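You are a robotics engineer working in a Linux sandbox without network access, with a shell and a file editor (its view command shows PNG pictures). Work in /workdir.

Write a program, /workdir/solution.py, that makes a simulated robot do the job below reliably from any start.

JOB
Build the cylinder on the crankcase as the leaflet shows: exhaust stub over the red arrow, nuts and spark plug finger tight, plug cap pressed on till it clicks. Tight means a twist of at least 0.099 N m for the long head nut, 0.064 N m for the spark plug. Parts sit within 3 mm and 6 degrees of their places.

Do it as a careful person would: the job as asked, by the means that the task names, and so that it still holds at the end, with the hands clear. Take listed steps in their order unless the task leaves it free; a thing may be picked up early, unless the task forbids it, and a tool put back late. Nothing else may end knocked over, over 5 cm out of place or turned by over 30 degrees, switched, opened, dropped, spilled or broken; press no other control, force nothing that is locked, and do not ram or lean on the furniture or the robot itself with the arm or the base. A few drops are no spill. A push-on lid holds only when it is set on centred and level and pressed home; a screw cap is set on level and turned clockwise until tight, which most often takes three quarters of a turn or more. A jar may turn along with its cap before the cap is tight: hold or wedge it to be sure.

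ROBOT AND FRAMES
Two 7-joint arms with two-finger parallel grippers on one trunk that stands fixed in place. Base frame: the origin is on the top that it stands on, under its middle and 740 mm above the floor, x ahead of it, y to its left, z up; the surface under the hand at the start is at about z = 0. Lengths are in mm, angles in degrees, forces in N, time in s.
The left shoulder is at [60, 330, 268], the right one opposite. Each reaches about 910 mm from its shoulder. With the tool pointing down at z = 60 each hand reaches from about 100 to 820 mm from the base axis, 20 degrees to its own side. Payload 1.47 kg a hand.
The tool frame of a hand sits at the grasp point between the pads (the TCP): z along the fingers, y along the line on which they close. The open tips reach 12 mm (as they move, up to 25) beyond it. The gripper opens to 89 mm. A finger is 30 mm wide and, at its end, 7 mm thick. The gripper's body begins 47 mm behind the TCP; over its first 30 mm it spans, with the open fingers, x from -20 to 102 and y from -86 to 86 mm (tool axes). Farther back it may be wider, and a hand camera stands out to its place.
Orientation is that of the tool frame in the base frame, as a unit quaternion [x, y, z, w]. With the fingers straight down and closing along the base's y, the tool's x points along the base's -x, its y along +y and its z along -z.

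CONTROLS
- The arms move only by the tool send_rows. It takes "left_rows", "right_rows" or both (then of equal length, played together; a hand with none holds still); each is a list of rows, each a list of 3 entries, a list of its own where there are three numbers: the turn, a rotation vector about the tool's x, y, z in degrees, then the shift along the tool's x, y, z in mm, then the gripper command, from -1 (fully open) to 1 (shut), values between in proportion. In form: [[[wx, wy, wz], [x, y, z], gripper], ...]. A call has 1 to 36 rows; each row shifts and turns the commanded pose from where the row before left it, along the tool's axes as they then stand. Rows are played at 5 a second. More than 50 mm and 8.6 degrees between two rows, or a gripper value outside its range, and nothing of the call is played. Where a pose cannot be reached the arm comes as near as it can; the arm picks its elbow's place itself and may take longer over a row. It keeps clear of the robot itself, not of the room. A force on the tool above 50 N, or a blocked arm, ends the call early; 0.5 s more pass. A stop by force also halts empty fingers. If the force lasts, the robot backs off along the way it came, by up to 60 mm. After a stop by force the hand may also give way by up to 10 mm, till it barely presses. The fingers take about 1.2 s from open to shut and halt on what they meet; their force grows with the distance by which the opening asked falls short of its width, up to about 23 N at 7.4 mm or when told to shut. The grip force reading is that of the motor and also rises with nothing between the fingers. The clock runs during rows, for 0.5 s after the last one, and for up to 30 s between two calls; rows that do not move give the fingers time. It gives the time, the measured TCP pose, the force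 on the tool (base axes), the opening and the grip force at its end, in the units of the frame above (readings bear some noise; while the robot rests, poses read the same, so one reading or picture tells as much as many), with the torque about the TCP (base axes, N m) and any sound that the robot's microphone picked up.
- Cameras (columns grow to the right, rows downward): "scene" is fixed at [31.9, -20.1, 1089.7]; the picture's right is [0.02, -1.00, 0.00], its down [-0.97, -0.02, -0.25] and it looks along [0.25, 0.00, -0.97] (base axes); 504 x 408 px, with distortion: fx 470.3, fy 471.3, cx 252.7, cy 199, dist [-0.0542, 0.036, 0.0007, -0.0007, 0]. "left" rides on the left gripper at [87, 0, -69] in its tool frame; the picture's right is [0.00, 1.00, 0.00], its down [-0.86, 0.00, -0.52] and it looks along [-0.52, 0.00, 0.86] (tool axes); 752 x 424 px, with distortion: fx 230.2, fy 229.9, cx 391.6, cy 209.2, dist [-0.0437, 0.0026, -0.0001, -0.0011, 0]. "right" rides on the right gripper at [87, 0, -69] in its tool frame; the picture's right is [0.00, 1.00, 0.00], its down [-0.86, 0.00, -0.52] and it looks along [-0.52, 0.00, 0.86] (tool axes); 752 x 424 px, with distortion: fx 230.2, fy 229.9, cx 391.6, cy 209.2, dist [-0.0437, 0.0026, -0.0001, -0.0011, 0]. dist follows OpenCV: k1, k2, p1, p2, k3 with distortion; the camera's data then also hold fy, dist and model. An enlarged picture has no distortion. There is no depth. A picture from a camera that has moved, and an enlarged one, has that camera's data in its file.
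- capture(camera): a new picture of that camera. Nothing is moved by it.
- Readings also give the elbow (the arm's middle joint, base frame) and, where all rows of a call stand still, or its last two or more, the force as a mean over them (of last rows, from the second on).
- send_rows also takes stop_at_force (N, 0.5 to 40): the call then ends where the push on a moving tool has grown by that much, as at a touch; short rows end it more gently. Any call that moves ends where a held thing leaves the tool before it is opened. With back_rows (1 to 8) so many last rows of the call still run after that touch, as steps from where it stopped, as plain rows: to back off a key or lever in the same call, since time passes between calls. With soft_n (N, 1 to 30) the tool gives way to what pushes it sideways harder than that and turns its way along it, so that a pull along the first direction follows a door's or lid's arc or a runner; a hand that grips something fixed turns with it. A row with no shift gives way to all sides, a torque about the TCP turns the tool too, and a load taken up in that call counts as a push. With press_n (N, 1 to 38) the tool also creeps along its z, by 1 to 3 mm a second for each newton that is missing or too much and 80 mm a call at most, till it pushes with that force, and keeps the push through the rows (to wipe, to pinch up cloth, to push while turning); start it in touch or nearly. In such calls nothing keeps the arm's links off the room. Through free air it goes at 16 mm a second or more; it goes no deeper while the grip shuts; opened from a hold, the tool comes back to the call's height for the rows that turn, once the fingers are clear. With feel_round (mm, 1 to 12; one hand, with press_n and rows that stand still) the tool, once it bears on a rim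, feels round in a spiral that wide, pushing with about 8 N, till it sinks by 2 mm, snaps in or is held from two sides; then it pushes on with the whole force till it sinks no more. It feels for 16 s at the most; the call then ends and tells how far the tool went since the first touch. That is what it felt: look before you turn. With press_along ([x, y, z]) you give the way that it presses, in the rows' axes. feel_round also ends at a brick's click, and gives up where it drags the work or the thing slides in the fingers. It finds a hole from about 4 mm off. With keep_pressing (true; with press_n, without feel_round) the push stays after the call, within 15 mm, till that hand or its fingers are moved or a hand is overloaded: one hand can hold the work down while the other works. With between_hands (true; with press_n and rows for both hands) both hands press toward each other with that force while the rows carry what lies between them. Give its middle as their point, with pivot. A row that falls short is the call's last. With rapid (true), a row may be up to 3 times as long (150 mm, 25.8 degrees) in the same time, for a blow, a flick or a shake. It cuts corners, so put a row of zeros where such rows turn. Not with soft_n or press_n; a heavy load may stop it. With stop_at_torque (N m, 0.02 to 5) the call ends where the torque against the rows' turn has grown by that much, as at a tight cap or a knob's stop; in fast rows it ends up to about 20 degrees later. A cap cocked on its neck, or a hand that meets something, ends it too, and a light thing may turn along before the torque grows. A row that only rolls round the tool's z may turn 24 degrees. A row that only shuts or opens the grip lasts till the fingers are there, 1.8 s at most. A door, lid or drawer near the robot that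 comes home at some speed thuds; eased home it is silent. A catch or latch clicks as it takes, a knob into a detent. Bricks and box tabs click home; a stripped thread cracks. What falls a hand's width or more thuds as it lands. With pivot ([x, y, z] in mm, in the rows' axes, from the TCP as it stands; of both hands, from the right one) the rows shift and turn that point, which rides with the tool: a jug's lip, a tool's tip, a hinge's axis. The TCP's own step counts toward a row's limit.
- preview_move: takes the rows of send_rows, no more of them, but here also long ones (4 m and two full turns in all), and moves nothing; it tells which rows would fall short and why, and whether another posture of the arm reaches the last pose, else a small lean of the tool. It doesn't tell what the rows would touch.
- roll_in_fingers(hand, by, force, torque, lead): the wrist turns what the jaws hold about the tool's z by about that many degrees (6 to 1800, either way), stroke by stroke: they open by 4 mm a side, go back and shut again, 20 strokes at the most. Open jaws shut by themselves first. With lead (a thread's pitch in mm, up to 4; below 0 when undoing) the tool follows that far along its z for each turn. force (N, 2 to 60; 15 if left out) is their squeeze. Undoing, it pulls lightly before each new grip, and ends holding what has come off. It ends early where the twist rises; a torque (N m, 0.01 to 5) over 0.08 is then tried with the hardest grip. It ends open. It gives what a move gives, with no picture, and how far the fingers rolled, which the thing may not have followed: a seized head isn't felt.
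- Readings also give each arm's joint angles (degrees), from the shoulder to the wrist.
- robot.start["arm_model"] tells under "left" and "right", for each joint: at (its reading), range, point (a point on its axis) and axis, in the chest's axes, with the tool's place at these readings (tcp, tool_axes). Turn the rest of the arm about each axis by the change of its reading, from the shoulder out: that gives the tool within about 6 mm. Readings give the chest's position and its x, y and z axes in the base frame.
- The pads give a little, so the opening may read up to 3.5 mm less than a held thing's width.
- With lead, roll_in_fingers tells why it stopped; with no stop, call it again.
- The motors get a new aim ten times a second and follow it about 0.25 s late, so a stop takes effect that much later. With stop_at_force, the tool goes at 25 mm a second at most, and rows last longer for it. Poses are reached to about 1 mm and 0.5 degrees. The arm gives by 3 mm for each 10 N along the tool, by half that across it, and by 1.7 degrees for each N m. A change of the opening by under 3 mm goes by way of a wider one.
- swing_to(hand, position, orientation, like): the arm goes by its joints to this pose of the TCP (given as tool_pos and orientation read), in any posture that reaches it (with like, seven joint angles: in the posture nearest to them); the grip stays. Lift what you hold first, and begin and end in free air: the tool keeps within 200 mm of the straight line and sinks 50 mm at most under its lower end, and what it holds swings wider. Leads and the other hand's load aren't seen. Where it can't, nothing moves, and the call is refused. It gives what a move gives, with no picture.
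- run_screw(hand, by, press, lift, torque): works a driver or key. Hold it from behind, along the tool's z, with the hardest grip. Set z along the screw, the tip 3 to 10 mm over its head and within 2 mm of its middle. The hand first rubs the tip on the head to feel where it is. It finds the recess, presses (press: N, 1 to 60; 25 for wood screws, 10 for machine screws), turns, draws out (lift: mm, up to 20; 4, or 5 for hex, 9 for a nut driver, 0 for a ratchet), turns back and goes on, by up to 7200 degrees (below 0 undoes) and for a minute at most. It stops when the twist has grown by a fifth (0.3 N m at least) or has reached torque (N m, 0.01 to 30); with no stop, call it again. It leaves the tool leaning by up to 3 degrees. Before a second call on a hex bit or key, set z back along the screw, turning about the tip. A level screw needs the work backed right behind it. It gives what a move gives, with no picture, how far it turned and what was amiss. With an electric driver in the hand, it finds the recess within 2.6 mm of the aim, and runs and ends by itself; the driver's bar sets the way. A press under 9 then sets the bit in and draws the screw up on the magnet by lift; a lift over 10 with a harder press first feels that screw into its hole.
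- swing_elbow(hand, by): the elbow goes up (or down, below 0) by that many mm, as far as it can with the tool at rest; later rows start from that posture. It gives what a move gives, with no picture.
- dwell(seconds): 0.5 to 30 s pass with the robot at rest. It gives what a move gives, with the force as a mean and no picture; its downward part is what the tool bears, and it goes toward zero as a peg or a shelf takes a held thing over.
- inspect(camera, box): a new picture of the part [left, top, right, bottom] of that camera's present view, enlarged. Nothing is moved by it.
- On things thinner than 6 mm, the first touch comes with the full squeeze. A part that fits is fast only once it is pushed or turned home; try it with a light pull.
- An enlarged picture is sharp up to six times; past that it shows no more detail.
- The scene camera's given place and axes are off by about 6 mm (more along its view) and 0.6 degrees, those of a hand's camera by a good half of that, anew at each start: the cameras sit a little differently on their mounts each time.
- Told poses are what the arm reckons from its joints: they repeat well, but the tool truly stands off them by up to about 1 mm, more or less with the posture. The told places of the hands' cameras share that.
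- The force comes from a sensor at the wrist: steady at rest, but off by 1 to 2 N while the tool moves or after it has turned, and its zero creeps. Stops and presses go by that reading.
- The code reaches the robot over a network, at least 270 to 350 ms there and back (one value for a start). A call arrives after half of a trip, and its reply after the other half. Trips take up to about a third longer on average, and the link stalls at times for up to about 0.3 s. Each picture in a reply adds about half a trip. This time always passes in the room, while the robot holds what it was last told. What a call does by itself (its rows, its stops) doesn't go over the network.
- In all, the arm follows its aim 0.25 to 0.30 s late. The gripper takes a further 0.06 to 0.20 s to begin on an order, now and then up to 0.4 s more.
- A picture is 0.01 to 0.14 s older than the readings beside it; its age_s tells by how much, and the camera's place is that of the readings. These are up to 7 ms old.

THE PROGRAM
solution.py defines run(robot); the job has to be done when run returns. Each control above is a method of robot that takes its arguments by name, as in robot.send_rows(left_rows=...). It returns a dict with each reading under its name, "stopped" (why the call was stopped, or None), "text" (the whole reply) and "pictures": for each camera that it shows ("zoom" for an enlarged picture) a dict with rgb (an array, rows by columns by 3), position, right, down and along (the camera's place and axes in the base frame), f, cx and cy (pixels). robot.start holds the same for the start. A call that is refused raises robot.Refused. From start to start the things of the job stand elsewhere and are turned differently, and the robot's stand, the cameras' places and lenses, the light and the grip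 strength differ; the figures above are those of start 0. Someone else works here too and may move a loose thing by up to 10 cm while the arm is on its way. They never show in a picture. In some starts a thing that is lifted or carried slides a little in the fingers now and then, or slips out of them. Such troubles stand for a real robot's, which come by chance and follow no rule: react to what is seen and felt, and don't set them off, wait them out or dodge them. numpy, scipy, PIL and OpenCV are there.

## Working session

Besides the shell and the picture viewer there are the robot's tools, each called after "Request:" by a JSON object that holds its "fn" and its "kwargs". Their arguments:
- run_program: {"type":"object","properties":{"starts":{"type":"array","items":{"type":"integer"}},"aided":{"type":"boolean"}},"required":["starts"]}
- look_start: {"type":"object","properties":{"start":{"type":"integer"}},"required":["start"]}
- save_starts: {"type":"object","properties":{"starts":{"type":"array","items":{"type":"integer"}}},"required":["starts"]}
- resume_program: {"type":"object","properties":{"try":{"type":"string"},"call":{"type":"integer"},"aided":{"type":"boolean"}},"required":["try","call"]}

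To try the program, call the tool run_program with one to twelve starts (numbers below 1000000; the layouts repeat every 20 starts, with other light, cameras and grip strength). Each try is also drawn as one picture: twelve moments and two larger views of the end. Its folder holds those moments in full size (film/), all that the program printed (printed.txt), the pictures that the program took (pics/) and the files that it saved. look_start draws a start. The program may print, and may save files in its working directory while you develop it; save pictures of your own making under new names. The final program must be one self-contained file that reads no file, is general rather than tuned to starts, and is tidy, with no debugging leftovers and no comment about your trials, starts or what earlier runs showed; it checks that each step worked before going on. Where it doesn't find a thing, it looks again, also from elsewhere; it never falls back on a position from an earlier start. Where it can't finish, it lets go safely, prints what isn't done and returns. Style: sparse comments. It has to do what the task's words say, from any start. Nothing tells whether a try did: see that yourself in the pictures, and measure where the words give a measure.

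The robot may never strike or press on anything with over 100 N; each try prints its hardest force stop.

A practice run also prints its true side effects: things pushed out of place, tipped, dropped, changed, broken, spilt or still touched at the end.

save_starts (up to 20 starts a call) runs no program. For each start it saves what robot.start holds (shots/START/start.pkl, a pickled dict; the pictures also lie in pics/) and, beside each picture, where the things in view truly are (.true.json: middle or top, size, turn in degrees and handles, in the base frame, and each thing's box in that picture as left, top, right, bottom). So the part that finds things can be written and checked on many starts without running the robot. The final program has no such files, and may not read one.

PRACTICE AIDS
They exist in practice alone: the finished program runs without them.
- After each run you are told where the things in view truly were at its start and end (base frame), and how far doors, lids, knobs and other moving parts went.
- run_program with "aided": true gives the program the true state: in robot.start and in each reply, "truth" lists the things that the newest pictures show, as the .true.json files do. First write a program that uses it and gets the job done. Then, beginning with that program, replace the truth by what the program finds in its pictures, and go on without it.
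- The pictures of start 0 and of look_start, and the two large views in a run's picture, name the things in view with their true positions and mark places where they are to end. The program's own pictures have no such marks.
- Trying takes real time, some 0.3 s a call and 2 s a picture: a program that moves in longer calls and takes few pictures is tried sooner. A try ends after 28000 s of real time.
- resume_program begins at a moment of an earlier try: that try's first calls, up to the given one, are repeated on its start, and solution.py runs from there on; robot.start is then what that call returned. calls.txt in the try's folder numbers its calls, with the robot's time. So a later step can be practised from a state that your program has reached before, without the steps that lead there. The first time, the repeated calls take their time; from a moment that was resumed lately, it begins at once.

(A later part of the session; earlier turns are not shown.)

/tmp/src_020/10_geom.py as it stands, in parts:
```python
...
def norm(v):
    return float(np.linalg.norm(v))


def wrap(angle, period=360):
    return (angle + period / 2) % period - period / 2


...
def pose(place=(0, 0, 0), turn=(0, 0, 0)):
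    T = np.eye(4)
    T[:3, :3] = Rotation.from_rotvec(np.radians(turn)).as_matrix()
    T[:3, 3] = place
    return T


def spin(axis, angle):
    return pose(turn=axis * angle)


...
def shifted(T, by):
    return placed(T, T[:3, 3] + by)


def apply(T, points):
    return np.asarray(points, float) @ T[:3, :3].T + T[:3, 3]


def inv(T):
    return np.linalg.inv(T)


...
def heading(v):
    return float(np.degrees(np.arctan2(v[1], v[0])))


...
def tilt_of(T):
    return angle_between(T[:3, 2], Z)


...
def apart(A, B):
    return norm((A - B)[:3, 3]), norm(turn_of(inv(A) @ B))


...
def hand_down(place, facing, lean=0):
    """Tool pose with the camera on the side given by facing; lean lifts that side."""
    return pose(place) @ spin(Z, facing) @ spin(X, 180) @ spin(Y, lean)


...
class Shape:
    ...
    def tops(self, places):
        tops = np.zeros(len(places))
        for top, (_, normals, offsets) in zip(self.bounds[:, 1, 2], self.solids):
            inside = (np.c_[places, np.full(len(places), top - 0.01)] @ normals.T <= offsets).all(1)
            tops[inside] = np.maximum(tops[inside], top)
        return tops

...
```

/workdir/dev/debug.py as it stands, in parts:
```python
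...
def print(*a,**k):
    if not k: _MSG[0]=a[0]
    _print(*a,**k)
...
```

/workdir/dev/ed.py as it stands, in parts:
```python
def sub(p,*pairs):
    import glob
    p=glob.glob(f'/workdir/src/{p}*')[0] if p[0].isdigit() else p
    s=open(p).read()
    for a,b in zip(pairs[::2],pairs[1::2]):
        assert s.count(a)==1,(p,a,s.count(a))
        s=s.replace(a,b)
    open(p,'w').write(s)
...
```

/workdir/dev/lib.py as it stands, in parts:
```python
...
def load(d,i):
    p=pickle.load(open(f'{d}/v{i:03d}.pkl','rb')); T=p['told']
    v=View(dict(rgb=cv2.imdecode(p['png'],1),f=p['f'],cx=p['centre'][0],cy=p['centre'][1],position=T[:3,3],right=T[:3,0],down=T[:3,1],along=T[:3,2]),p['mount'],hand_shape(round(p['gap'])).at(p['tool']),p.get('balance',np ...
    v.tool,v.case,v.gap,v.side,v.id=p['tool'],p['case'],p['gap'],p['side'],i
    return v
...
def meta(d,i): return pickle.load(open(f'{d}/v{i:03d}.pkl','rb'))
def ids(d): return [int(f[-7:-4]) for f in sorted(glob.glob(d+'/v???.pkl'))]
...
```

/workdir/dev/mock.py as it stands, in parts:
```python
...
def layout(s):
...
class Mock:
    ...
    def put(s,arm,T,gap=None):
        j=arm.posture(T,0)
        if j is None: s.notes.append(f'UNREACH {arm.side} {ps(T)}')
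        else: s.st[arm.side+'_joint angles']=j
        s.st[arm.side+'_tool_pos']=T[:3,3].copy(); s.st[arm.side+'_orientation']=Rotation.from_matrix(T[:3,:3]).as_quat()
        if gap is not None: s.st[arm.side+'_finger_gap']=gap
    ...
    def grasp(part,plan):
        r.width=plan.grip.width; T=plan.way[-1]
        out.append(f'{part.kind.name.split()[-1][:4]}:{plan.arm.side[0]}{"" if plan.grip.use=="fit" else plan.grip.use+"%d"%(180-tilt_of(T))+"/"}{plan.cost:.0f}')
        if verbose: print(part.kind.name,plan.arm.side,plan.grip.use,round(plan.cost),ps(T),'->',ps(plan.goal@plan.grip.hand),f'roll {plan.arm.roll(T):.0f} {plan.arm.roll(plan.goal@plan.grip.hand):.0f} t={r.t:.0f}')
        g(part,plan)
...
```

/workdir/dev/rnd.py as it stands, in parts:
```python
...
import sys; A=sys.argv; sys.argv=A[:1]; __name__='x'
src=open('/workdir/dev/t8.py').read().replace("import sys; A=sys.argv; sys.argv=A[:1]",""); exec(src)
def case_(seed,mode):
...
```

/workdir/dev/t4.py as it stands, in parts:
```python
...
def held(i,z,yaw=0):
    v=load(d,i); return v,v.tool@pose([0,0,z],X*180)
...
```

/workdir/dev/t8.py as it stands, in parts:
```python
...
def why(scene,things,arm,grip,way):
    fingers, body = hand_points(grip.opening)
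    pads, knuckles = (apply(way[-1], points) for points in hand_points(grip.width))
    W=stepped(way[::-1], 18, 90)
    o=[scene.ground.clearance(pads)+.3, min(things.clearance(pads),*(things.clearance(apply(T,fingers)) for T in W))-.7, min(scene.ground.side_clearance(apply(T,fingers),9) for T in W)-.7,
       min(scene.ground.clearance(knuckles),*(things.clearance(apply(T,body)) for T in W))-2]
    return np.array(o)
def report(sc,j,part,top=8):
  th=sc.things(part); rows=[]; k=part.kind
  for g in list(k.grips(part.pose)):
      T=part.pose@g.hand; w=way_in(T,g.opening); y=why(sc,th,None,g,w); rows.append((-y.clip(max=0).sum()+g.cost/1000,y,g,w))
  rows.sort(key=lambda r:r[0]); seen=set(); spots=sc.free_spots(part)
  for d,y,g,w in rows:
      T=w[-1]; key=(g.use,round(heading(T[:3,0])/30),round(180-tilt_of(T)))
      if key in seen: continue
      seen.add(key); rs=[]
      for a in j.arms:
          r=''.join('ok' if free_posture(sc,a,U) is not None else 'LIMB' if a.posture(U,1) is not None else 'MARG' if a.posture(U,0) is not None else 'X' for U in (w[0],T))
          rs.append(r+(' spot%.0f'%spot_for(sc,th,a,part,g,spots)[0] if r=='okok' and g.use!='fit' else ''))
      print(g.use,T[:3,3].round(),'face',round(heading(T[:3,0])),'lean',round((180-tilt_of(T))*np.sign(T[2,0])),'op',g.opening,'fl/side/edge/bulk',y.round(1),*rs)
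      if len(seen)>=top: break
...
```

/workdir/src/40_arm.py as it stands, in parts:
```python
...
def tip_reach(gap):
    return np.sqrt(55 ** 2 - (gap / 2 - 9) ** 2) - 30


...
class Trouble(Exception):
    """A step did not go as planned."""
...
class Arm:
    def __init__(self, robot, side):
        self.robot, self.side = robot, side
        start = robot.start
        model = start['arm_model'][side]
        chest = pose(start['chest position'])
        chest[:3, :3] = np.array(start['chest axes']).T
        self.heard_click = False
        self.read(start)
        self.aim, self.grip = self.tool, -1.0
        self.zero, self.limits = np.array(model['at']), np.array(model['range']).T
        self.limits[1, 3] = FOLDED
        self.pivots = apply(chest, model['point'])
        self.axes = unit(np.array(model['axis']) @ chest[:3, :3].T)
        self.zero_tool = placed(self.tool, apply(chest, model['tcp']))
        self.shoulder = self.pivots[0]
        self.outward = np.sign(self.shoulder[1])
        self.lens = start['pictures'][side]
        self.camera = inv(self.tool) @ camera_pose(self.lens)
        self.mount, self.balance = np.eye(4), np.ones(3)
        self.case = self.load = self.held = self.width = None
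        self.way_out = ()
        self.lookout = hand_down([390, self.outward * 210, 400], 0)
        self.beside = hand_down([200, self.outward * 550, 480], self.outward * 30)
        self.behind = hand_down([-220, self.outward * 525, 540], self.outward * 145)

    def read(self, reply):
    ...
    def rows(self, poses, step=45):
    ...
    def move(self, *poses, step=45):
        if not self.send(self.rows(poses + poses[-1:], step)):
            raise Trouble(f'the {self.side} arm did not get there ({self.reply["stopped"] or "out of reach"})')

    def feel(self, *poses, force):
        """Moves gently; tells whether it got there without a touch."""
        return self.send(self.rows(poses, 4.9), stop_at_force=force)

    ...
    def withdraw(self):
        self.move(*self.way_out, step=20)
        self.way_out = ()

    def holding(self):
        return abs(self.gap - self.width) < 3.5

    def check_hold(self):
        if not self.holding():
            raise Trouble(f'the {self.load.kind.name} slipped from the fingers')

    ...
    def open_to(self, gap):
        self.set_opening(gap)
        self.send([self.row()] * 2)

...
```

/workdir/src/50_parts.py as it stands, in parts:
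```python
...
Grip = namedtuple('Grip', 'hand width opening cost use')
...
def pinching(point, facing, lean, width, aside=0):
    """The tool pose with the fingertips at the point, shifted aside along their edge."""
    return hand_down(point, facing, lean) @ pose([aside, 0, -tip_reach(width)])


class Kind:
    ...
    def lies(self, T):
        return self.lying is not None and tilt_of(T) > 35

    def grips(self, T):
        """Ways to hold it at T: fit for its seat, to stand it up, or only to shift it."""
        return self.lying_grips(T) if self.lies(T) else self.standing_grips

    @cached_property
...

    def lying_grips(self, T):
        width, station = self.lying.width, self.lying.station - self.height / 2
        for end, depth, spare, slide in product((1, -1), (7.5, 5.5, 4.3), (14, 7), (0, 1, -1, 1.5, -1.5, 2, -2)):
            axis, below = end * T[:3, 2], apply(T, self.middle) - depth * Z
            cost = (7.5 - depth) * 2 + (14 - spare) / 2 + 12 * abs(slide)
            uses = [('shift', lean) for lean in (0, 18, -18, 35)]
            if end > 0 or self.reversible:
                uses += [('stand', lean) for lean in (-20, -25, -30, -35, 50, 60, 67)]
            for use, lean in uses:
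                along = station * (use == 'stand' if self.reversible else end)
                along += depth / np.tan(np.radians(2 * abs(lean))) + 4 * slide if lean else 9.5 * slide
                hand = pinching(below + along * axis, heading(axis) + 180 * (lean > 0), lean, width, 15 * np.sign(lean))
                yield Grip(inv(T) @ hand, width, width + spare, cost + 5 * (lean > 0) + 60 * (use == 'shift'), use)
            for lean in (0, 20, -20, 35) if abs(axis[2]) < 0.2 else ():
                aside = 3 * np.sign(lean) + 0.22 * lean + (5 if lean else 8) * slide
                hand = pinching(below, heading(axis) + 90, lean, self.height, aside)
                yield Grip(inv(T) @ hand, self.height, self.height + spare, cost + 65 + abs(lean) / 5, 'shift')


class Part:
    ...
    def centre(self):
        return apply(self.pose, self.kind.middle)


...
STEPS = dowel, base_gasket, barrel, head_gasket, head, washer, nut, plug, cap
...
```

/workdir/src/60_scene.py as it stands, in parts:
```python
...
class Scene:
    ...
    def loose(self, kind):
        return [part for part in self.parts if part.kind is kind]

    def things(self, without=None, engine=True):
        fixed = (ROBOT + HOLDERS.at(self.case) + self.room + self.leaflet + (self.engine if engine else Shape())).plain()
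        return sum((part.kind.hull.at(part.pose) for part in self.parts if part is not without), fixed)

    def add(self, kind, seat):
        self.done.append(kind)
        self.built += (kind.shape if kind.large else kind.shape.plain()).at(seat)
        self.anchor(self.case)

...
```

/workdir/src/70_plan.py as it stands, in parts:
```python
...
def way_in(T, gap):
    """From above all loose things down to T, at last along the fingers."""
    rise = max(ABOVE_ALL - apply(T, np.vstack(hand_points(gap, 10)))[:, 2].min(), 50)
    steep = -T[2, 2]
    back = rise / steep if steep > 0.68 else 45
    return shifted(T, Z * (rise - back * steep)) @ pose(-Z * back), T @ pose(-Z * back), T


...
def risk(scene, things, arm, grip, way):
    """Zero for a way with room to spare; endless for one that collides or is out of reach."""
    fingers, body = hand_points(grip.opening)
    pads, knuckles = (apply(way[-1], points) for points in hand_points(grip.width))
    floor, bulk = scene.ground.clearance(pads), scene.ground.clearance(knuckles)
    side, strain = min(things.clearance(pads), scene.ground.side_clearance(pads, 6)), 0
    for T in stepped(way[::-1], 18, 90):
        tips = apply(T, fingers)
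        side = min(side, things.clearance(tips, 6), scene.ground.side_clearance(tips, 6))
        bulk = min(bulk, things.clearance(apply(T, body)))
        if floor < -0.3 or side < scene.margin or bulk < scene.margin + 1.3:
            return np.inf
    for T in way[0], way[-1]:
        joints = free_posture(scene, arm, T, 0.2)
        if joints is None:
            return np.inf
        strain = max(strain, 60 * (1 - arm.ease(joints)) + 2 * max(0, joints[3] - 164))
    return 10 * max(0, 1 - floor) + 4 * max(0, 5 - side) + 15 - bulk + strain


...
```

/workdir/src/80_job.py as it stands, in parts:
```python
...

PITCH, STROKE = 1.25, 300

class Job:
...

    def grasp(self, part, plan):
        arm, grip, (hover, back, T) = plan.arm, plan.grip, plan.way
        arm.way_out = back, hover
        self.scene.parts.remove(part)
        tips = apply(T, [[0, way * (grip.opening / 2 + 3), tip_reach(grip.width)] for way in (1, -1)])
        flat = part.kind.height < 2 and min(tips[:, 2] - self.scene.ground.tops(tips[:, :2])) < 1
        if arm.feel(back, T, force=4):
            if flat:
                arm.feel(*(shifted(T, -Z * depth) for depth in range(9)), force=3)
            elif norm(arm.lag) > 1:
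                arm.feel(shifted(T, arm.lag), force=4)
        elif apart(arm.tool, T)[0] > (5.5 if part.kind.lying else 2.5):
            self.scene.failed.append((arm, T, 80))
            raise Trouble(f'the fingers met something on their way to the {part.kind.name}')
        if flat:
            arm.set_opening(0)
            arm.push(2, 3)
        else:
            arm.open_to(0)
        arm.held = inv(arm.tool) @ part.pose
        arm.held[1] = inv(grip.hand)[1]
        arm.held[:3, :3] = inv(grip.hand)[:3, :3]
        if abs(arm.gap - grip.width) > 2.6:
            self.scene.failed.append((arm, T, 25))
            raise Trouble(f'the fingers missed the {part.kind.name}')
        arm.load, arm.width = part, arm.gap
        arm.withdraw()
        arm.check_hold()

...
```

View /workdir/view/a.png

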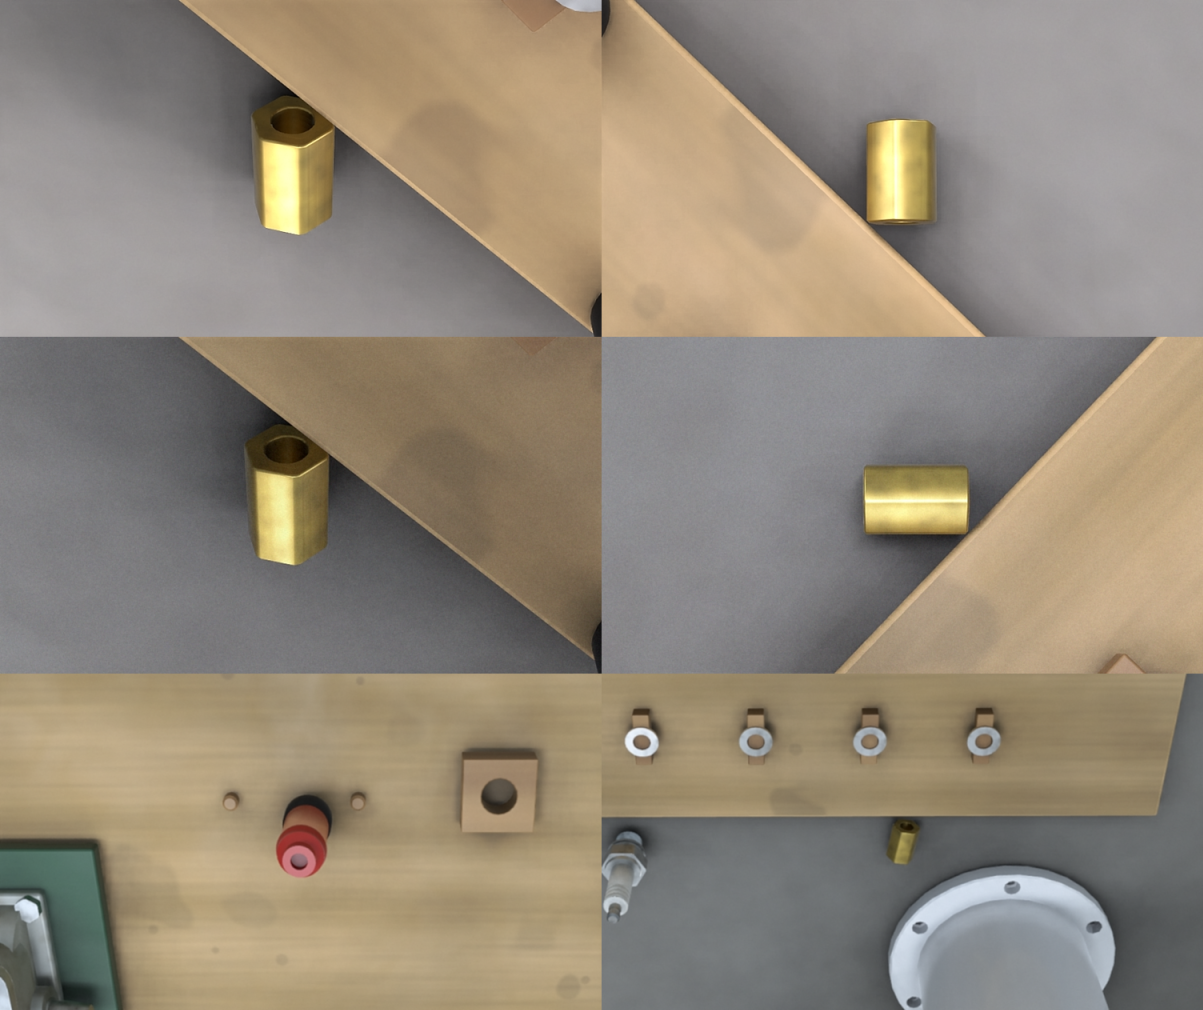

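```bash
cd /workdir && cat > /tmp/e.py <<'E'
exec(open('dev/ed.py').read())
sub('50','''        return self.lying_grips(T) if self.lies(T) else self.standing_grips
''','''        return [*self.side_grips(T), *self.end_grips(T)] if self.lies(T) else self.standing_grips
''','def lying_grips','def side_grips','''            for lean in (0, 20, -20, 35) if abs(axis[2]) < 0.2 else ():
                aside = 3 * np.sign(lean) + 0.22 * lean + (5 if lean else 8) * slide
                hand = pinching(below, heading(axis) + 90, lean, self.height, aside)
                yield Grip(inv(T) @ hand, self.height, self.height + spare, cost + 65 + abs(lean) / 5, 'shift')
''','''
    def end_grips(self, T):
        """From end to end or, for a short part, from corner to corner."""
        turns = range(0, 360, 18 if self.reversible else 180) if abs(T[2, 2]) < 0.2 else ()
        for turn, lean, spare, slide in product(turns, (0, 20, -20, -30, -37, 35, 50), (14, 7), (0, 1, -1, 1.5)):
            width = round(np.abs(spin(Z, turn)[0, :2]) @ [self.height, self.lying.width])
            aside = 8 * slide if lean == 0 else np.sign(lean) * (3 + 4 * slide) + 0.2 * lean
            overhang = (15 - np.sign(lean) * aside) * np.sin(np.radians(abs(lean)))
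            below = apply(T, self.middle) + Z * (1.2 + overhang - self.lying.height)
            hand = pinching(below, heading(T[:3, 2]) + 90 + turn, lean, width, aside)
            cost = 66 + abs(lean) / 5 + (14 - spare) / 2 + 8 * abs(slide) + abs(wrap(turn, 180)) / 6
            if turn % 180 != 90 and overhang < 5:
                yield Grip(inv(T) @ hand, width, width + spare, cost, 'shift')
''')
sub('70','4 * max(0, 5 - side) + 15 - bulk + strain','4 * max(0, 5 - side) + 12 * max(0, 2.5 - side) + 15 - bulk + strain')
sub('40','hand_down([-220, self.outward * 525, 540], self.outward * 145)','hand_down([-260, self.outward * 447, 540], self.outward * 160)',
'''        return abs(self.gap - self.width) < 3.5
''','''        return min(self.width, self.load.kind.pinch.width) - 3.5 < self.gap < self.width + 3.5
''')
put('80','grasp','''    def grasp(self, part, plan):
        kind, arm, grip, (hover, back, T) = part.kind, plan.arm, plan.grip, plan.way
        arm.way_out = back, hover
        self.scene.parts.remove(part)
        tips = apply(T, [[0, way * (grip.opening / 2 + 3), tip_reach(grip.width)] for way in (1, -1)])
        flat = kind.height < 2 and min(tips[:, 2] - self.scene.ground.tops(tips[:, :2])) < 1
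        if arm.feel(back, T, force=4):
            if flat:
                arm.feel(*(shifted(T, -Z * depth) for depth in range(9)), force=3)
            elif norm(arm.lag) > 1:
                arm.feel(shifted(T, arm.lag), force=4)
        elif apart(arm.tool, T)[0] > (5.5 if kind.lying else 2.5):
            self.scene.failed.append((arm, T, 80))
            raise Trouble(f'the fingers met something on their way to the {kind.name}')
        if flat:
            # The tips reach farther as they shut, and have to scrape the surface when they get to the part.
            arm.move(shifted(arm.aim, Z * (tip_reach(grip.width) - tip_reach(grip.opening) - SCRAPE)))
        arm.open_to(0)
        arm.held = inv(arm.tool) @ part.pose
        arm.held[1] = inv(grip.hand)[1]
        arm.held[:3, :3] = inv(grip.hand)[:3, :3]
        if not (kind.pinch.width if grip.use == 'shift' else grip.width) - 2.6 < arm.gap < grip.width + 2.6:
            self.scene.failed.append((arm, T, 25))
            raise Trouble(f'the fingers missed the {kind.name}')
        arm.load, arm.width = part, arm.gap
        arm.withdraw()
        arm.check_hold()
''')
sub('80','PITCH, STROKE = 1.25, 300','PITCH, STROKE, SCRAPE = 1.25, 300, 2.0')
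E
python3 /tmp/e.py; cat dev/ed.py; (python3 dev/mock.py 0 | grep -v "^dowel\|^washer" &  python3 dev/mock.py 11 | grep -v "^dowel\|^washer" > /tmp/m11; wait; cat /tmp/m11) | cut -c1-220
```

```text
def sub(p,*pairs):
    import glob
    p=glob.glob(f'/workdir/src/{p}*')[0] if p[0].isdigit() else p
    s=open(p).read()
    for a,b in zip(pairs[::2],pairs[1::2]):
        assert s.count(a)==1,(p,a,s.count(a))
        s=s.replace(a,b)
    open(p,'w').write(s)
def put(p,name,text):
    """replace the def/class called name by text"""
    import glob,re
    p=glob.glob(f'/workdir/src/{p}*')[0]; L=open(p).read().split('\n')
    k=[i for i,l in enumerate(L) if re.match(rf' *(def|class) {name}\b',l)]; assert len(k)==1,(name,k); k=k[0]
    ind=len(L[k])-len(L[k].lstrip()); e=k+1
    while e<len(L) and (not L[e].strip() or len(L[e])-len(L[e].lstrip())>ind): e+=1
    while not L[e-1].strip(): e-=1
    new=text.strip('\n').split('\n') if text.strip() else []
    if not new:
        while k and not L[k-1].strip(): k-=1
    open(p,'w').write('\n'.join(L[:k]+new+L[e:]))
base gasket right fit 22 [232.98 296.45  27.93] yaw 89.6 tilt 180.0 -> [249.84  -9.58  82.93] yaw 89.6 tilt 180.0 roll 15 30 t=75
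barrel right fit 1 [366.05 130.86  78.67] yaw -0.4 tilt 180.0 -> [249.61 -39.58 141.67] yaw -0.4 tilt 180.0 roll -57 -57 t=102
head gasket left fit 1 [359.93 295.6   32.91] yaw -0.4 tilt 180.0 -> [249.84  -9.58 154.91] yaw -90.4 tilt 180.0 roll 6 -30 t=142
head right fit 5 [207.69 159.38  49.27] yaw 121.7 tilt 180.0 -> [220.84  -9.36 179.27] yaw 89.6 tilt 180.0 roll 48 26 t=184
nut left fit 0 [410.86 -15.92  40.94] yaw 87.5 tilt 180.0 -> [221.06  19.64 196.54] yaw 59.6 tilt 180.0 roll 132 122 t=316
nut left fit 27 [ 307.8  -321.57   40.94] yaw -174.7 tilt 180.0 -> [278.61 -38.8  196.54] yaw -75.4 tilt 180.0 roll -106 -16 t=426
nut left stand 52 [ 148.32 -271.61   30.53] yaw -8.6 tilt 150.0 -> [365.91 -45.67  36.42] yaw -93.6 tilt 119.7 roll 63 -67 t=545
nut left fit 0 [364.37 -70.45  40.94] yaw -60.0 tilt 180.0 -> [279.06  19.2  196.54] yaw -60.4 tilt 180.0 roll -7 -6 t=577
nut right stand 42 [ 461.56 -355.65   30.36] yaw -2.7 tilt 155.0 -> [ 515.36 -383.44   25.37] yaw 28.2 tilt 114.5 roll 1 60 t=703
nut right fit 2 [ 537.08 -371.78   30.94] yaw 120.0 tilt 180.0 -> [220.62 -38.35 196.54] yaw 179.6 tilt 180.0 roll 125 118 t=731
spark plug left fit 1 [ 138.24 -126.62   56.92] yaw -62.6 tilt 180.0 -> [249.84  -9.58 197.92] yaw -45.4 tilt 180.0 roll 18 15 t=862
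plug cap left fit 7 [ 332.06 -173.     58.99] yaw 165.0 tilt 180.0 -> [249.84  -9.58 217.49] yaw 164.6 tilt 180.0 roll -133 -135 t=964
0 sim 988 cpu 57 dowe:r8 dowe:r33 gask:r22 barr:r1 gask:l1 head:r5 wash:l10 wash:l17 wash:l23 wash:l30 nut:l0 nut:l27 nut:lstand30/52 nut:l0 nut:rstand24/42 nut:r2 plug:l1 cap:l7 []
base gasket right fit 28 [284.38 344.86  27.93] yaw 89.9 tilt 180.0 -> [300.58  40.44  82.93] yaw 89.9 tilt 180.0 roll 18 33 t=100
barrel right fit 8 [438.4  168.64  78.67] yaw 167.5 tilt 180.0 -> [270.58  40.5  141.67] yaw 89.9 tilt 180.0 roll 115 29 t=127
head gasket left fit 1 [411.22 344.75  32.91] yaw -0.1 tilt 180.0 -> [300.58  40.44 154.91] yaw -90.1 tilt 180.0 roll -2 -40 t=169
head right fit 13 [184.96 193.38  44.84] yaw -15.7 tilt 170.9 -> [329.58  40.39 179.27] yaw 89.9 tilt 180.0 roll -96 36 t=211
nut right fit 28 [239.7  146.37  40.94] yaw 113.5 tilt 180.0 -> [269.32  78.19 196.54] yaw 104.9 tilt 180.0 roll 44 42 t=362
nut right fit 3 [442.79  52.97  40.94] yaw -80.0 tilt 180.0 -> [329.53  11.39 196.54] yaw 29.9 tilt 180.0 roll -125 -22 t=471
nut right fit 6 [ 489.14 -295.74   35.94] yaw -91.8 tilt 180.0 -> [329.64  69.39 201.54] yaw 29.9 tilt 180.0 roll -96 -26 t=581
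nut right shift 108 [ 190.58 -151.55   29.83] yaw 44.0 tilt 162.0 -> [ 301.94 -111.66   40.76] yaw 14.0 tilt 162.0 roll -7 -23 t=695
nut right stand 17 [ 318.12 -107.63   40.08] yaw 14.0 tilt 145.0 -> [451.84 -73.38  37.38] yaw 93.4 tilt 123.9 roll -19 86 t=719
nut right fit 0 [450.42 -49.82  40.94] yaw 120.0 tilt 180.0 -> [271.53  11.5  196.54] yaw 149.9 tilt 180.0 roll 84 92 t=746
spark plug left fit 20 [ 223.77 -279.08   66.92] yaw -54.6 tilt 180.0 -> [300.58  40.44 197.92] yaw -30.1 tilt 180.0 roll 20 20 t=874
plug cap left fit 13 [ 222.42 -218.22   58.99] yaw 150.0 tilt 180.0 -> [300.58  40.44 217.49] yaw 179.9 tilt 180.0 roll -137 -130 t=979
11 sim 1002 cpu 68 dowe:l30 dowe:l8 gask:r28 barr:r8 gask:l1 head:r13 wash:r8 wash:r17 wash:l18 wash:l28 nut:r28 nut:r3 nut:r6 nut:rshift18/108 nut:rstand35/17 nut:r0 plug:l20 cap:l13 []
```

```bash
cd /workdir && cat > dev/t10.py <<'E'
# t10.py layout kind x y : cheapest feasible grips
import sys; A0=sys.argv[:]; __name__='x'
exec(open('/workdir/dev/t8.py').read())
A=A0
n=int(A[1]); r=Mock(n); j=r.job=Job(r); sc=j.scene=layout(n)
for a in j.arms: a.case=sc.case
k=eval(A[2]); part=min(sc.loose(k),key=lambda p:norm(p.centre[:2]-[float(A[3]),float(A[4])])); print(n,part.centre,heading(part.pose[:3,2]))
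for kk in STEPS[:STEPS.index(k)]:
    sc.parts=[p for p in sc.parts if p.kind is not kk]; [sc.add(kk,s) for s in kk.seats]
sc.parts=[p for p in sc.parts if p.kind is not k or p is part]
th=sc.things(part); rows=[]; t=time.time(); G=k.grips(part.pose); print(len(G),time.time()-t)
for g in G:
    T=part.pose@g.hand; w=way_in(T,g.opening); rs=[risk(sc,th,a,g,w) for a in j.arms]
    if min(rs)<np.inf: rows.append((g.cost+min(rs),rs,g,w))
rows.sort(key=lambda r:r[0]); seen=set(); print(len(rows))
for c,rs,g,w in rows:
    T=w[-1]; key=(g.use,round(heading(T[:3,0])/9),round(180-tilt_of(T)))
    if key in seen: continue
    seen.add(key)
    print(round(c),np.round(rs),g.use,T[:3,3].round(),'face',round(heading(T[:3,0])),'lean',round((180-tilt_of(T))*np.sign(T[2,0])),'w',g.width,'op',g.opening,'fl/side/edge/bulk',(why(sc,th,None,g,w)+[-.3,.7,.7,2]).round(1))
    if len(seen)>=int(A[5]): break
E
python3 dev/t10.py 11 nut 198 -146 14 > /tmp/m11 & python3 dev/t10.py 0 nut 142 -271 24; wait; cat /tmp/m11
```

```text
0 [ 142.4  -270.71    5.73] -8.580294752572948
1860 0.2715921401977539
77
16 [10. inf] stand [ 148. -272.   31.] face -9 lean -30 w 14.8 op 28.8 fl/side/edge/bulk [1.4 5.2 4.1 8.7]
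19 [12. 75.] stand [ 150. -272.   30.] face -9 lean -35 w 14.8 op 28.8 fl/side/edge/bulk [1.4 5.  4.4 5. ]
22 [16. inf] stand [ 147. -271.   30.] face -9 lean -25 w 14.8 op 28.8 fl/side/edge/bulk [1.4 5.4 3.6 5. ]
44 [17. inf] stand [ 151. -272.   29.] face 171 lean 50 w 14.8 op 21.8 fl/side/edge/bulk [ 1.4  4.7  7.  15. ]
93 [ 9. inf] shift [ 147. -270.   30.] face 9 lean -30 w 20 op 34 fl/side/edge/bulk [ 0.4  6.7  4.2 15. ]
102 [10. inf] shift [ 153. -269.   28.] face -171 lean 50 w 20 op 27 fl/side/edge/bulk [ 0.4  6.5  3.9 14.6]
104 [22. inf] shift [ 144. -270.   29.] face 9 lean -20 w 20 op 34 fl/side/edge/bulk [0.4 6.8 3.2 5.9]
109 [12. inf] shift [ 142. -271.   30.] face 27 lean -30 w 24 op 31 fl/side/edge/bulk [ 0.4  7.7  3.4 15. ]
119 [24. inf] shift [ 139. -272.   29.] face 27 lean -20 w 24 op 31 fl/side/edge/bulk [0.4 7.6 2.9 5. ]
138 [37. inf] shift [ 149. -268.   28.] face -153 lean 50 w 24 op 31 fl/side/edge/bulk [ 0.4  6.9  1.3 13.1]
11 [ 196.78 -145.55    5.7 ] 44.00015468905355
1860 0.22196555137634277
69
78 [44. 44.] stand [ 194. -148.   30.] face 44 lean -25 w 14.8 op 21.8 fl/side/edge/bulk [ 1.4 15.   1.   5.5]
90 [10. inf] shift [ 189. -144.   25.] face 170 lean 0 w 25 op 39 fl/side/edge/bulk [ 0.4 15.   4.  15. ]
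90 [10. inf] shift [ 189. -144.   25.] face -10 lean 0 w 25 op 39 fl/side/edge/bulk [ 0.4 15.   4.  15. ]
98 [11. inf] shift [ 185. -147.   25.] face -172 lean 0 w 24 op 38 fl/side/edge/bulk [ 0.4 15.   8.8  9.9]
98 [15. inf] shift [ 189. -147.   25.] face 8 lean 0 w 24 op 38 fl/side/edge/bulk [ 0.4 15.   4.9  6.1]
102 [18. 23.] shift [ 195. -145.   29.] face 170 lean 20 w 25 op 39 fl/side/edge/bulk [ 0.4 15.   4.3  5.9]
102 [18. 23.] shift [ 195. -145.   29.] face -10 lean -20 w 25 op 39 fl/side/edge/bulk [ 0.4 15.   4.3  5.9]
103 [9. 9.] shift [ 191. -152.   30.] face 44 lean -18 w 14.8 op 21.8 fl/side/edge/bulk [ 1.4 15.   2.8 15. ]
104 [19. inf] shift [ 186. -140.   25.] face 152 lean 0 w 24 op 31 fl/side/edge/bulk [ 0.4 15.   2.3 15. ]
105 [ 6. inf] shift [ 194. -149.   31.] face -136 lean 35 w 14.8 op 21.8 fl/side/edge/bulk [ 1.5 15.   4.5 11.1]
108 [ 9. inf] shift [ 191. -152.   30.] face -136 lean 18 w 14.8 op 21.8 fl/side/edge/bulk [ 1.4 15.   2.8 15. ]
108 [11. 49.] shift [ 205. -144.   28.] face -172 lean 50 w 24 op 31 fl/side/edge/bulk [ 0.4 15.   4.7 10.8]
108 [26. 47.] shift [ 203. -145.   29.] face -172 lean 35 w 24 op 38 fl/side/edge/bulk [ 0.4 15.   3.   3.2]
110 [25. 25.] shift [ 201. -145.   29.] face 8 lean -30 w 24 op 31 fl/side/edge/bulk [ 0.4 15.   3.2  2.9]
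```

```bash
cd /workdir && cat > /tmp/a.py <<'E'
exec(open('dev/lib.py').read())
for d in sorted(glob.glob('runs/02[01]_start*')):
    I=ids(d); m=meta(d,I[0]); tr=m['truth']
    ms=[meta(d,i) for i in I[:26]]
    pts={}
    for m in ms:
        for t in m['truth'] or []:
            if 'washer' in t['name'] or 'gasket' in t['name']: pts.setdefault((t['name'],round(t['centre'][1]/20)),t['centre'])
    w=np.array([c for (n,_),c in pts.items() if 'washer' in n]); g=[c for (n,_),c in pts.items() if 'green' in n]
    cs={m['side']:m['case'] for m in ms if m['case'] is not None}
    if len(w) and g: print(d[5:],np.round(g[0][:2],1),np.round(w[w[:,1].argmin()][:2],1),[(s,c[:2,3].round(1).tolist(),round(heading(c[:3,0]),2)) for s,c in cs.items()])
E
python3 /tmp/a.py; cat src/30_vision.py | sed -n 1,256p
```

```text
020_start60 [233. 295.] [ 210. -305.] [('left', [250.6, -10.1], 0.18), ('right', [249.2, -9.7], -0.25)]
020_start61 [283. 245.] [ 260. -355.] [('left', [300.5, -59.1], 0.0), ('right', [299.4, -60.1], 0.0)]
020_start63 [283. 395.] [ 260. -205.] [('left', [300.0, 90.3], 0.12), ('right', [300.9, 88.4], -0.18)]
020_start67 [283. 345.] [ 260. -255.] [('left', [299.6, 39.6], -0.23), ('right', [299.1, 41.9], -0.1)]
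020_start68 [233. 295.] [ 210. -305.] [('left', [249.6, -10.3], -0.33), ('right', [251.1, -9.3], 0.37)]
020_start69 [283. 345.] [ 260. -255.] [('left', [299.3, 41.2], 0.15), ('right', [299.6, 39.1], -0.1)]
020_start71 [283. 345.] [ 260. -255.] [('left', [300.1, 40.0], 0.02), ('right', [300.7, 40.8], 0.38)]
020_start72 [233. 295.] [ 210. -305.] [('left', [249.5, -9.3], 0.13), ('right', [250.7, -9.7], -0.04)]
020_start73 [283. 345.] [ 260. -255.] [('left', [300.2, 39.3], -0.13), ('right', [300.5, 41.0], 0.28)]
020_start76 [233. 295.] [ 210. -305.] [('left', [250.1, -10.5], -0.31), ('right', [249.9, -9.6], -0.07)]
020_start77 [283. 345.] [ 260. -255.] [('left', [300.5, 40.6], 0.01), ('right', [299.1, 40.2], 0.1)]
020_start79 [283. 245.] [ 260. -355.] [('left', [300.4, -59.3], 0.06), ('right', [299.8, -58.6], -0.02)]
021_start80 [233. 295.] [ 363. -370.] [('left', [249.3, -10.8], 0.27), ('right', [250.3, -8.8], -0.16)]
021_start82 [283. 295.] [ 260. -305.] [('left', [300.3, -9.9], -0.24), ('right', [299.3, -10.0], -0.15)]
021_start84 [283. 395.] [ 260. -205.] [('left', [299.7, 90.6], 0.09), ('right', [299.4, 89.5], -0.05)]
021_start86 [283. 345.] [ 260. -255.] [('left', [300.0, 40.3], 0.01), ('right', [300.8, 40.9], 0.06)]
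021_start87 [283. 345.] [ 260. -255.] [('left', [299.7, 39.6], -0.32), ('right', [300.5, 40.8], 0.46)]
021_start88 [233. 295.] [ 400. -339.] [('left', [249.9, -10.8], -0.15), ('right', [251.0, -9.3], -0.14)]
021_start89 [283. 345.] [ 260. -255.] [('left', [299.6, 40.1], -0.08), ('right', [300.6, 40.4], -0.02)]
021_start91 [283. 345.] [ 260. -255.] [('left', [300.2, 39.8], -0.51), ('right', [299.3, 39.2], 0.42)]
021_start92 [233. 295.] [ 210. -305.] []
021_start93 [283. 345.] [ 260. -255.] [('left', [300.3, 39.4], -0.1), ('right', [299.1, 40.1], 0.11)]
021_start96 [233. 295.] [ 210. -305.] [('left', [249.9, -8.9], -0.02), ('right', [249.5, -10.3], -0.16)]
021_start97 [283. 345.] [ 260. -255.] [('left', [300.5, 40.3], -0.01), ('right', [298.7, 40.4], -0.17)]


# Pictures, and fitting shapes to their edges.

class View:
    def __init__(self, picture, mount, cover, balance):
        self.rgb, self.balance = picture['rgb'].astype(np.float32), balance
        self.f, self.centre = picture['f'], np.array([picture['cx'], picture['cy']])
        self.told = camera_pose(picture)
        self.camera = self.told @ mount
        self.cover = cover
        self.soft = cv2.GaussianBlur(np.sqrt(self.rgb + 12) * 20, (0, 0), 0.9)
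        self.layers = {}

    @property
    def eye(self):
        return self.camera[:3, 3]

    def project(self, points):
        local = (points - self.eye) @ self.camera[:3, :3]
        return self.f * local[..., :2] / np.maximum(local[..., 2:], 1) + self.centre

    def ray(self, pixels):
        flat = (np.asarray(pixels, float) - self.centre) / self.f
        return unit(flat @ self.camera[:3, :2].T + self.camera[:3, 2])

    def on_level(self, pixels, height):
        ray = self.ray(pixels)
        return self.eye + ray * (height - self.eye[2]) / np.minimum(ray[..., 2:], -0.01)

    def scale(self, point):
        return self.f / max((point - self.eye) @ self.camera[:3, 2], 1)

    def holds(self, pixels, margin=4):
        return ((pixels > margin) & (pixels < np.array(self.rgb.shape[1::-1]) - margin)).all(-1)

    @cached_property
    def cues(self):
        r, g, b = cv2.GaussianBlur(np.float32(self.rgb * self.balance + 3), (0, 0), 0.8).transpose(2, 0, 1)
        usual_r, usual_b = (cv2.medianBlur(np.uint8(c.clip(1, 255)), 61) for c in (r, b))
        glare = ramp(self.rgb[..., 1], 225, 245) * ramp(self.rgb[..., 1] - self.rgb[..., 2], 30, 50)
        return {'red': ramp(g / r, 0.6, 0.45) * ramp(b / g, 0.6, 0.75) * ramp(r, 25, 45),
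                'copper': ramp(g / r, 0.68, 0.6) * ramp(b / g, 0.78, 0.68) * ramp(r, 60, 100),
                'brass': (ramp((b - 1.5 * g) / r, -0.755, -0.855) * ramp(g / r, 1.1, 1.0)
                          * ramp(b / g, 0.85, 0.7) * ramp(r, 25, 45)).clip(glare),
                'green': ramp(g / r, 1.0, 1.12) * ramp(g, 20, 35),
                'dark': ramp(np.maximum(r, g) / usual_r, 0.65, 0.4),
                'pale': ramp(b / r, 0.65, 0.8) * ramp(g / r, 1.25, 1.1) * ramp(b / usual_b, 1.15, 1.5),
                'paper': b / 255}

    def mask(self, shape, margin=0):
        mask = np.zeros(self.rgb.shape[:2], np.uint8)
        for corners, _, _ in shape.solids:
            if ((corners - self.eye) @ self.camera[:3, 2]).min() > 5:
                cv2.fillConvexPoly(mask, cv2.convexHull(np.int32(self.project(corners).round())), 1)
        return cv2.dilate(mask, np.ones((2 * int(margin) + 1,) * 2, np.uint8)) > 0

    def spots(self, cue, size, height, known):
        """Places at that height where a patch of the cue stands alone, the clearest first."""
        grid = lattice(np.arange(0, 680, 2), np.arange(-640, 640, 2), [height])[:, :, 0]
        pixels = self.project(grid)
        plan = sample(self.cues[cue] * ~self.mask(known + self.cover, 3), pixels) * self.holds(pixels)
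        sigma = size / 6
        response = cv2.GaussianBlur(plan, (0, 0), sigma) - (1.8 if size < 50 else 1.1) * cv2.GaussianBlur(plan, (0, 0), 2.5 * sigma)
        window = np.ones((2 * int(2 * sigma) + 1,) * 2)
        peaks = (response == cv2.dilate(response, window)) & (response > 0.015)
        return grid[peaks][np.argsort(-response[peaks])]

    @cached_property
    def directions(self):
        """Edge directions as doubled angles, of even strength."""
        gy, gx = np.gradient(self.soft, axis=(0, 1))
        xx, yy, xy = (gx * gx).sum(2), (gy * gy).sum(2), (gx * gy).sum(2)
        return cv2.GaussianBlur(np.dstack([xx - yy, 2 * xy]) / (xx + yy + 30)[..., None], (0, 0), 1)

    def support(self, pixels, across, spread):
        """How clear an edge of the right direction lies within spread of each pixel."""
        spread = max(1, round(spread))
        if spread not in self.layers:
            disc = cv2.getStructuringElement(cv2.MORPH_ELLIPSE, (2 * spread - 1,) * 2)
            layers = [np.float32(ramp(self.directions @ way, 0.25, 0.85)) for way in ring(1, 8)]
            self.layers[spread] = np.stack([cv2.GaussianBlur(cv2.dilate(layer, disc), (0, 0), 0.3 + spread / 3)
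                                            for layer in layers])
        layer = np.round(np.arctan2(across[:, 1], across[:, 0]) * 8 / np.pi).astype(int) % 8
        inside = self.holds(pixels, 1)
        column, row = np.moveaxis(np.int32(pixels + 0.5), -1, 0) * inside
        return self.layers[spread][layer, row, column] * inside

    def outline(self, shape, T):
        step = 2.0 ** round(np.log2(5 / self.scale(T[:3, 3])))
        points, tangents = shape.outline(apply(inv(T), self.eye), step)
        points, tangents = apply(T, points), tangents @ T[:3, :3].T
        seen_length = np.linalg.norm(np.cross(tangents, unit(points - self.eye)), axis=1).cumsum()
        even = np.diff(np.floor(seen_length), prepend=0) > 0
        points, tangents = points[even], tangents[even]
        shows = self.holds(self.project(points))
        shows[shows] = ~self.cover.hides(points[shows], self.eye)
        points, tangents = points[shows], tangents[shows]
        pixels = self.project(points)
        along = unit(self.project(points + 0.1 * tangents) - pixels)
        return points, pixels, along, along[:, ::-1] * [1, -1], shows.sum() / max(len(shows), 1)

    def edge_offsets(self, pixels, along, across, reach):
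        """For each pixel, the way across to the likeliest edge, and whether there is one."""
        s = np.arange(-reach - 2, reach + 3)
        grid = pixels[:, None] + across[:, None] * s[:, None]
        strip = sum(sample(self.soft, grid + along[:, None] * t) for t in (-2, -1, 0, 1, 2)) / 5
        slope = np.linalg.norm(strip[:, 2:] - strip[:, :-2], axis=2) / 2
        before, here, after = slope[:, :-2], slope[:, 1:-1], slope[:, 2:]
        peak = (here >= before) & (here > after) & (here > 2.5)
        merit = peak * here / (here + 10) * np.exp(-(s[2:-2] / reach) ** 2)
        best = np.arange(len(pixels)), merit.argmax(1)
        bend = np.minimum(before + after - 2 * here, -1e-6)[best]
        return s[2:-2][best[1]] + np.clip((before - after)[best] / (2 * bend), -1, 1), peak[best]


def camera_pose(picture):
    T = pose(picture['position'])
    axes = np.array([picture['right'], picture['down'], picture['along']]).T
    T[:3, :3] = Rotation.from_matrix(axes).as_matrix()
    return T


def white_balance(rgb):
    r, g, b = rgb.transpose(2, 0, 1)
    wood = (b < 0.75 * r) & (b > 0.45 * g) & (g > 0.65 * r) & (g < r)
    return np.array([150, 118, 78]) / np.median(rgb[wood], 0) if wood.any() else np.ones(3)


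def sample(image, pixels):
    return cv2.remap(image, pixels.astype(np.float32), None, cv2.INTER_LINEAR,
                     borderMode=cv2.BORDER_REPLICATE)


FLAT = (50, 50, 0.001, 0.001, 0.001, 30)
UPRIGHT = (50, 50, 50, 0.001, 0.001, 30)
FREE = (50, 50, 50, 30, 30, 30)


def refine(view, shape, T, slack=FLAT, reach=2.5, axes=np.eye(3), prior=None):
    """Fits the pose to edges within reach; slack is its freedom along and about the axes."""
    prior = T if prior is None else prior
    stiffness = np.kron(np.eye(2), axes.T) / np.array(slack)[:, None]
    widest = max(3, reach * view.scale(T[:3, 3]))
    for width in np.r_[np.geomspace(widest, 3, 6), 3]:
        points, pixels, along, across, _ = view.outline(shape, T)
        if len(points) < 10:
            break
        offsets, found = view.edge_offsets(pixels, along, across, int(width))
        edge = pixels + across * offsets[:, None]
        plane = unit(np.cross(view.ray(edge), view.ray(edge + along)))
        plane *= view.f / np.linalg.norm(points - view.eye, axis=1)[:, None]
        local = apply(inv(T), points)
        for spread in (width, width / 2, width / 4):
            points = apply(T, local)
            miss = ((points - view.eye) * plane).sum(1)
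            weight = found / np.sqrt(1 + (miss / spread) ** 2) / (1 + width / 2)
            J = np.c_[plane, np.radians(np.cross(points - T[:3, 3], plane))]
            drift = np.r_[(T - prior)[:3, 3], turn_of(T @ inv(prior))]
            step = -np.linalg.lstsq(np.vstack([J * weight[:, None], stiffness]),
                                    np.r_[miss * weight, stiffness @ drift], rcond=None)[0]
            T = placed(pose(turn=step[3:]) @ T, T[:3, 3] + step[:3])
    return T


def match(view, shape, T):
    """The share of the shape's edges that the picture bears out."""
    points, pixels, along, across, shown = view.outline(shape, T)
    if len(points) < 15:
        return 0.0
    offsets, found = view.edge_offsets(pixels, along, across, 4)
    c, s = sample(view.directions, pixels[None])[0].T
    aligned = c * (across[:, 0] ** 2 - across[:, 1] ** 2) + 2 * s * across.prod(1) > 0.7 * np.hypot(c, s)
    close = np.abs(offsets) < 1.0 + 0.08 * view.scale(T[:3, 3])
    return float((found & close & aligned).mean() * min(1, shown / 0.3))


def sweep(view, shape, T, span, step, axes=(X, Y)):
    """The best place for the shape on a grid round T, with its score."""
    points, _, _, across, shown = view.outline(shape, T)
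    if len(points) < 10:
        return 0.0, T
    keep = np.unique(np.linspace(0, len(points) - 1, 250).astype(int))
    points, across = points[keep], across[keep]
    line = np.arange(-int(span / step), int(span / step) + 1) * step
    moves = (line[:, None, None] * axes[0] + line[None, :, None] * axes[1]).reshape(-1, 3)
    support = view.support(view.project(points + moves[:, None]), across, 0.6 * step * view.scale(T[:3, 3]))
    score = support.mean(1) * min(1, shown / 0.3)
    return float(score.max()), shifted(T, moves[score.argmax()])


def locate(view, shape, guesses, span, step, slack=FLAT, tries=3):
    swept = sorted((sweep(view, shape, T, span, step) for T in guesses), key=lambda found: -found[0])
    fits = [refine(view, shape, T, slack, 1.5 * step) for _, T in swept[:tries]]
    return best_of((match(view, shape, T), T) for T in fits)


def crossing(views, points):
    """Where the views' lines of sight to their points meet."""
    rays = [unit(point - view.eye) for view, point in zip(views, points)]
    across = [np.eye(3) - np.outer(ray, ray) for ray in rays]
    return np.linalg.solve(sum(across), sum(A @ view.eye for A, view in zip(across, views)))


def find_leaflet(views, case):
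    """The pose of the middle of the leaflet's lower edge, from its pale margin."""
    slope = np.array([0.5, 0, 0.866])
    rim = [(y * Y, slope) for y in range(-200, 201, 10)]
    rim += [(side * 210 * Y + up * slope, -side * Y) for side in (1, -1) for up in range(4, 50, 5)]
    inside, outside = (np.array([7 * Z + point + way * inward for point, inward in rim]) for way in (3, -4))

    def contrast(T):
        total = 0
        for view in views:
            pixels = view.project(apply(T, [inside, outside]))
            paper, table = sample(view.cues['paper'], pixels)
            total += np.clip(paper - table, -0.2, 0.2) @ view.holds(pixels).all(0)
        return total

    T = pose(case[:3, 3] + 230 * X)
    for lines in ((range(-110, 120, 4), [0], range(-12, 13, 2)), ([0], range(-250, 251, 4), [0]),
                  (range(-4, 5, 2), range(-6, 7, 3), np.arange(-1.5, 2, 0.5))):
        tries = [T @ pose([x, y, 0], Z * yaw) for x, y, yaw in lattice(*lines).reshape(-1, 3)]
        T = max(tries, key=contrast)
    return T


def reconcile(views, fits):
    """The camera's seat on its mount and the crankcase's pose that make the fits agree."""
    marks = np.vstack([np.c_[STUDS, np.full(4, STUD_TOP)], np.c_[2 * STUDS, np.full(4, PLATE_TOP)]])
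    seen = [apply(inv(view.camera) @ T, marks) for view, T in zip(views, fits)]

    def unpack(x):
        return pose(x[:3], x[3:6]), pose([x[6], x[7], 0], Z * x[8])

    def misses(x):
        mount, case = unpack(x)
        gaps = [apply(view.told @ mount, local) - apply(case, marks + 0.9 * Z) for view, local in zip(views, seen)]
        return np.r_[np.ravel(gaps), x[:3] / 8, x[3:6]]

    result = least_squares(misses, np.r_[np.zeros(6), fits[0][:2, 3], heading(fits[0][:3, 0])])
    return *unpack(result.x), np.abs(result.fun[:-6]).max()


def calibrate(views, case):
    def redness(T):
        arrow = apply(T, [[[*ARROW.mean(0), PLATE_TOP]]])
        return sum(sample(view.cues['red'], view.project(arrow)).item() for view in views)

    for span, step, depths in (16, 2, range(-8, 9, 4)), (4, 1, (-3, 0, 3)), (2, 0.5, (-1.5, 0, 1.5)):
        guesses = [shifted(case, Z * depth) for depth in depths]
        mount, case, miss = reconcile(views, [locate(view, CRANKCASE, guesses, span, step, FREE)[1] for view in views])
        for view in views:
            view.camera = view.told @ mount
        case = max((case @ spin(Z, yaw) for yaw in range(0, 360, 90)), key=redness)
    return mount, case, miss
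```

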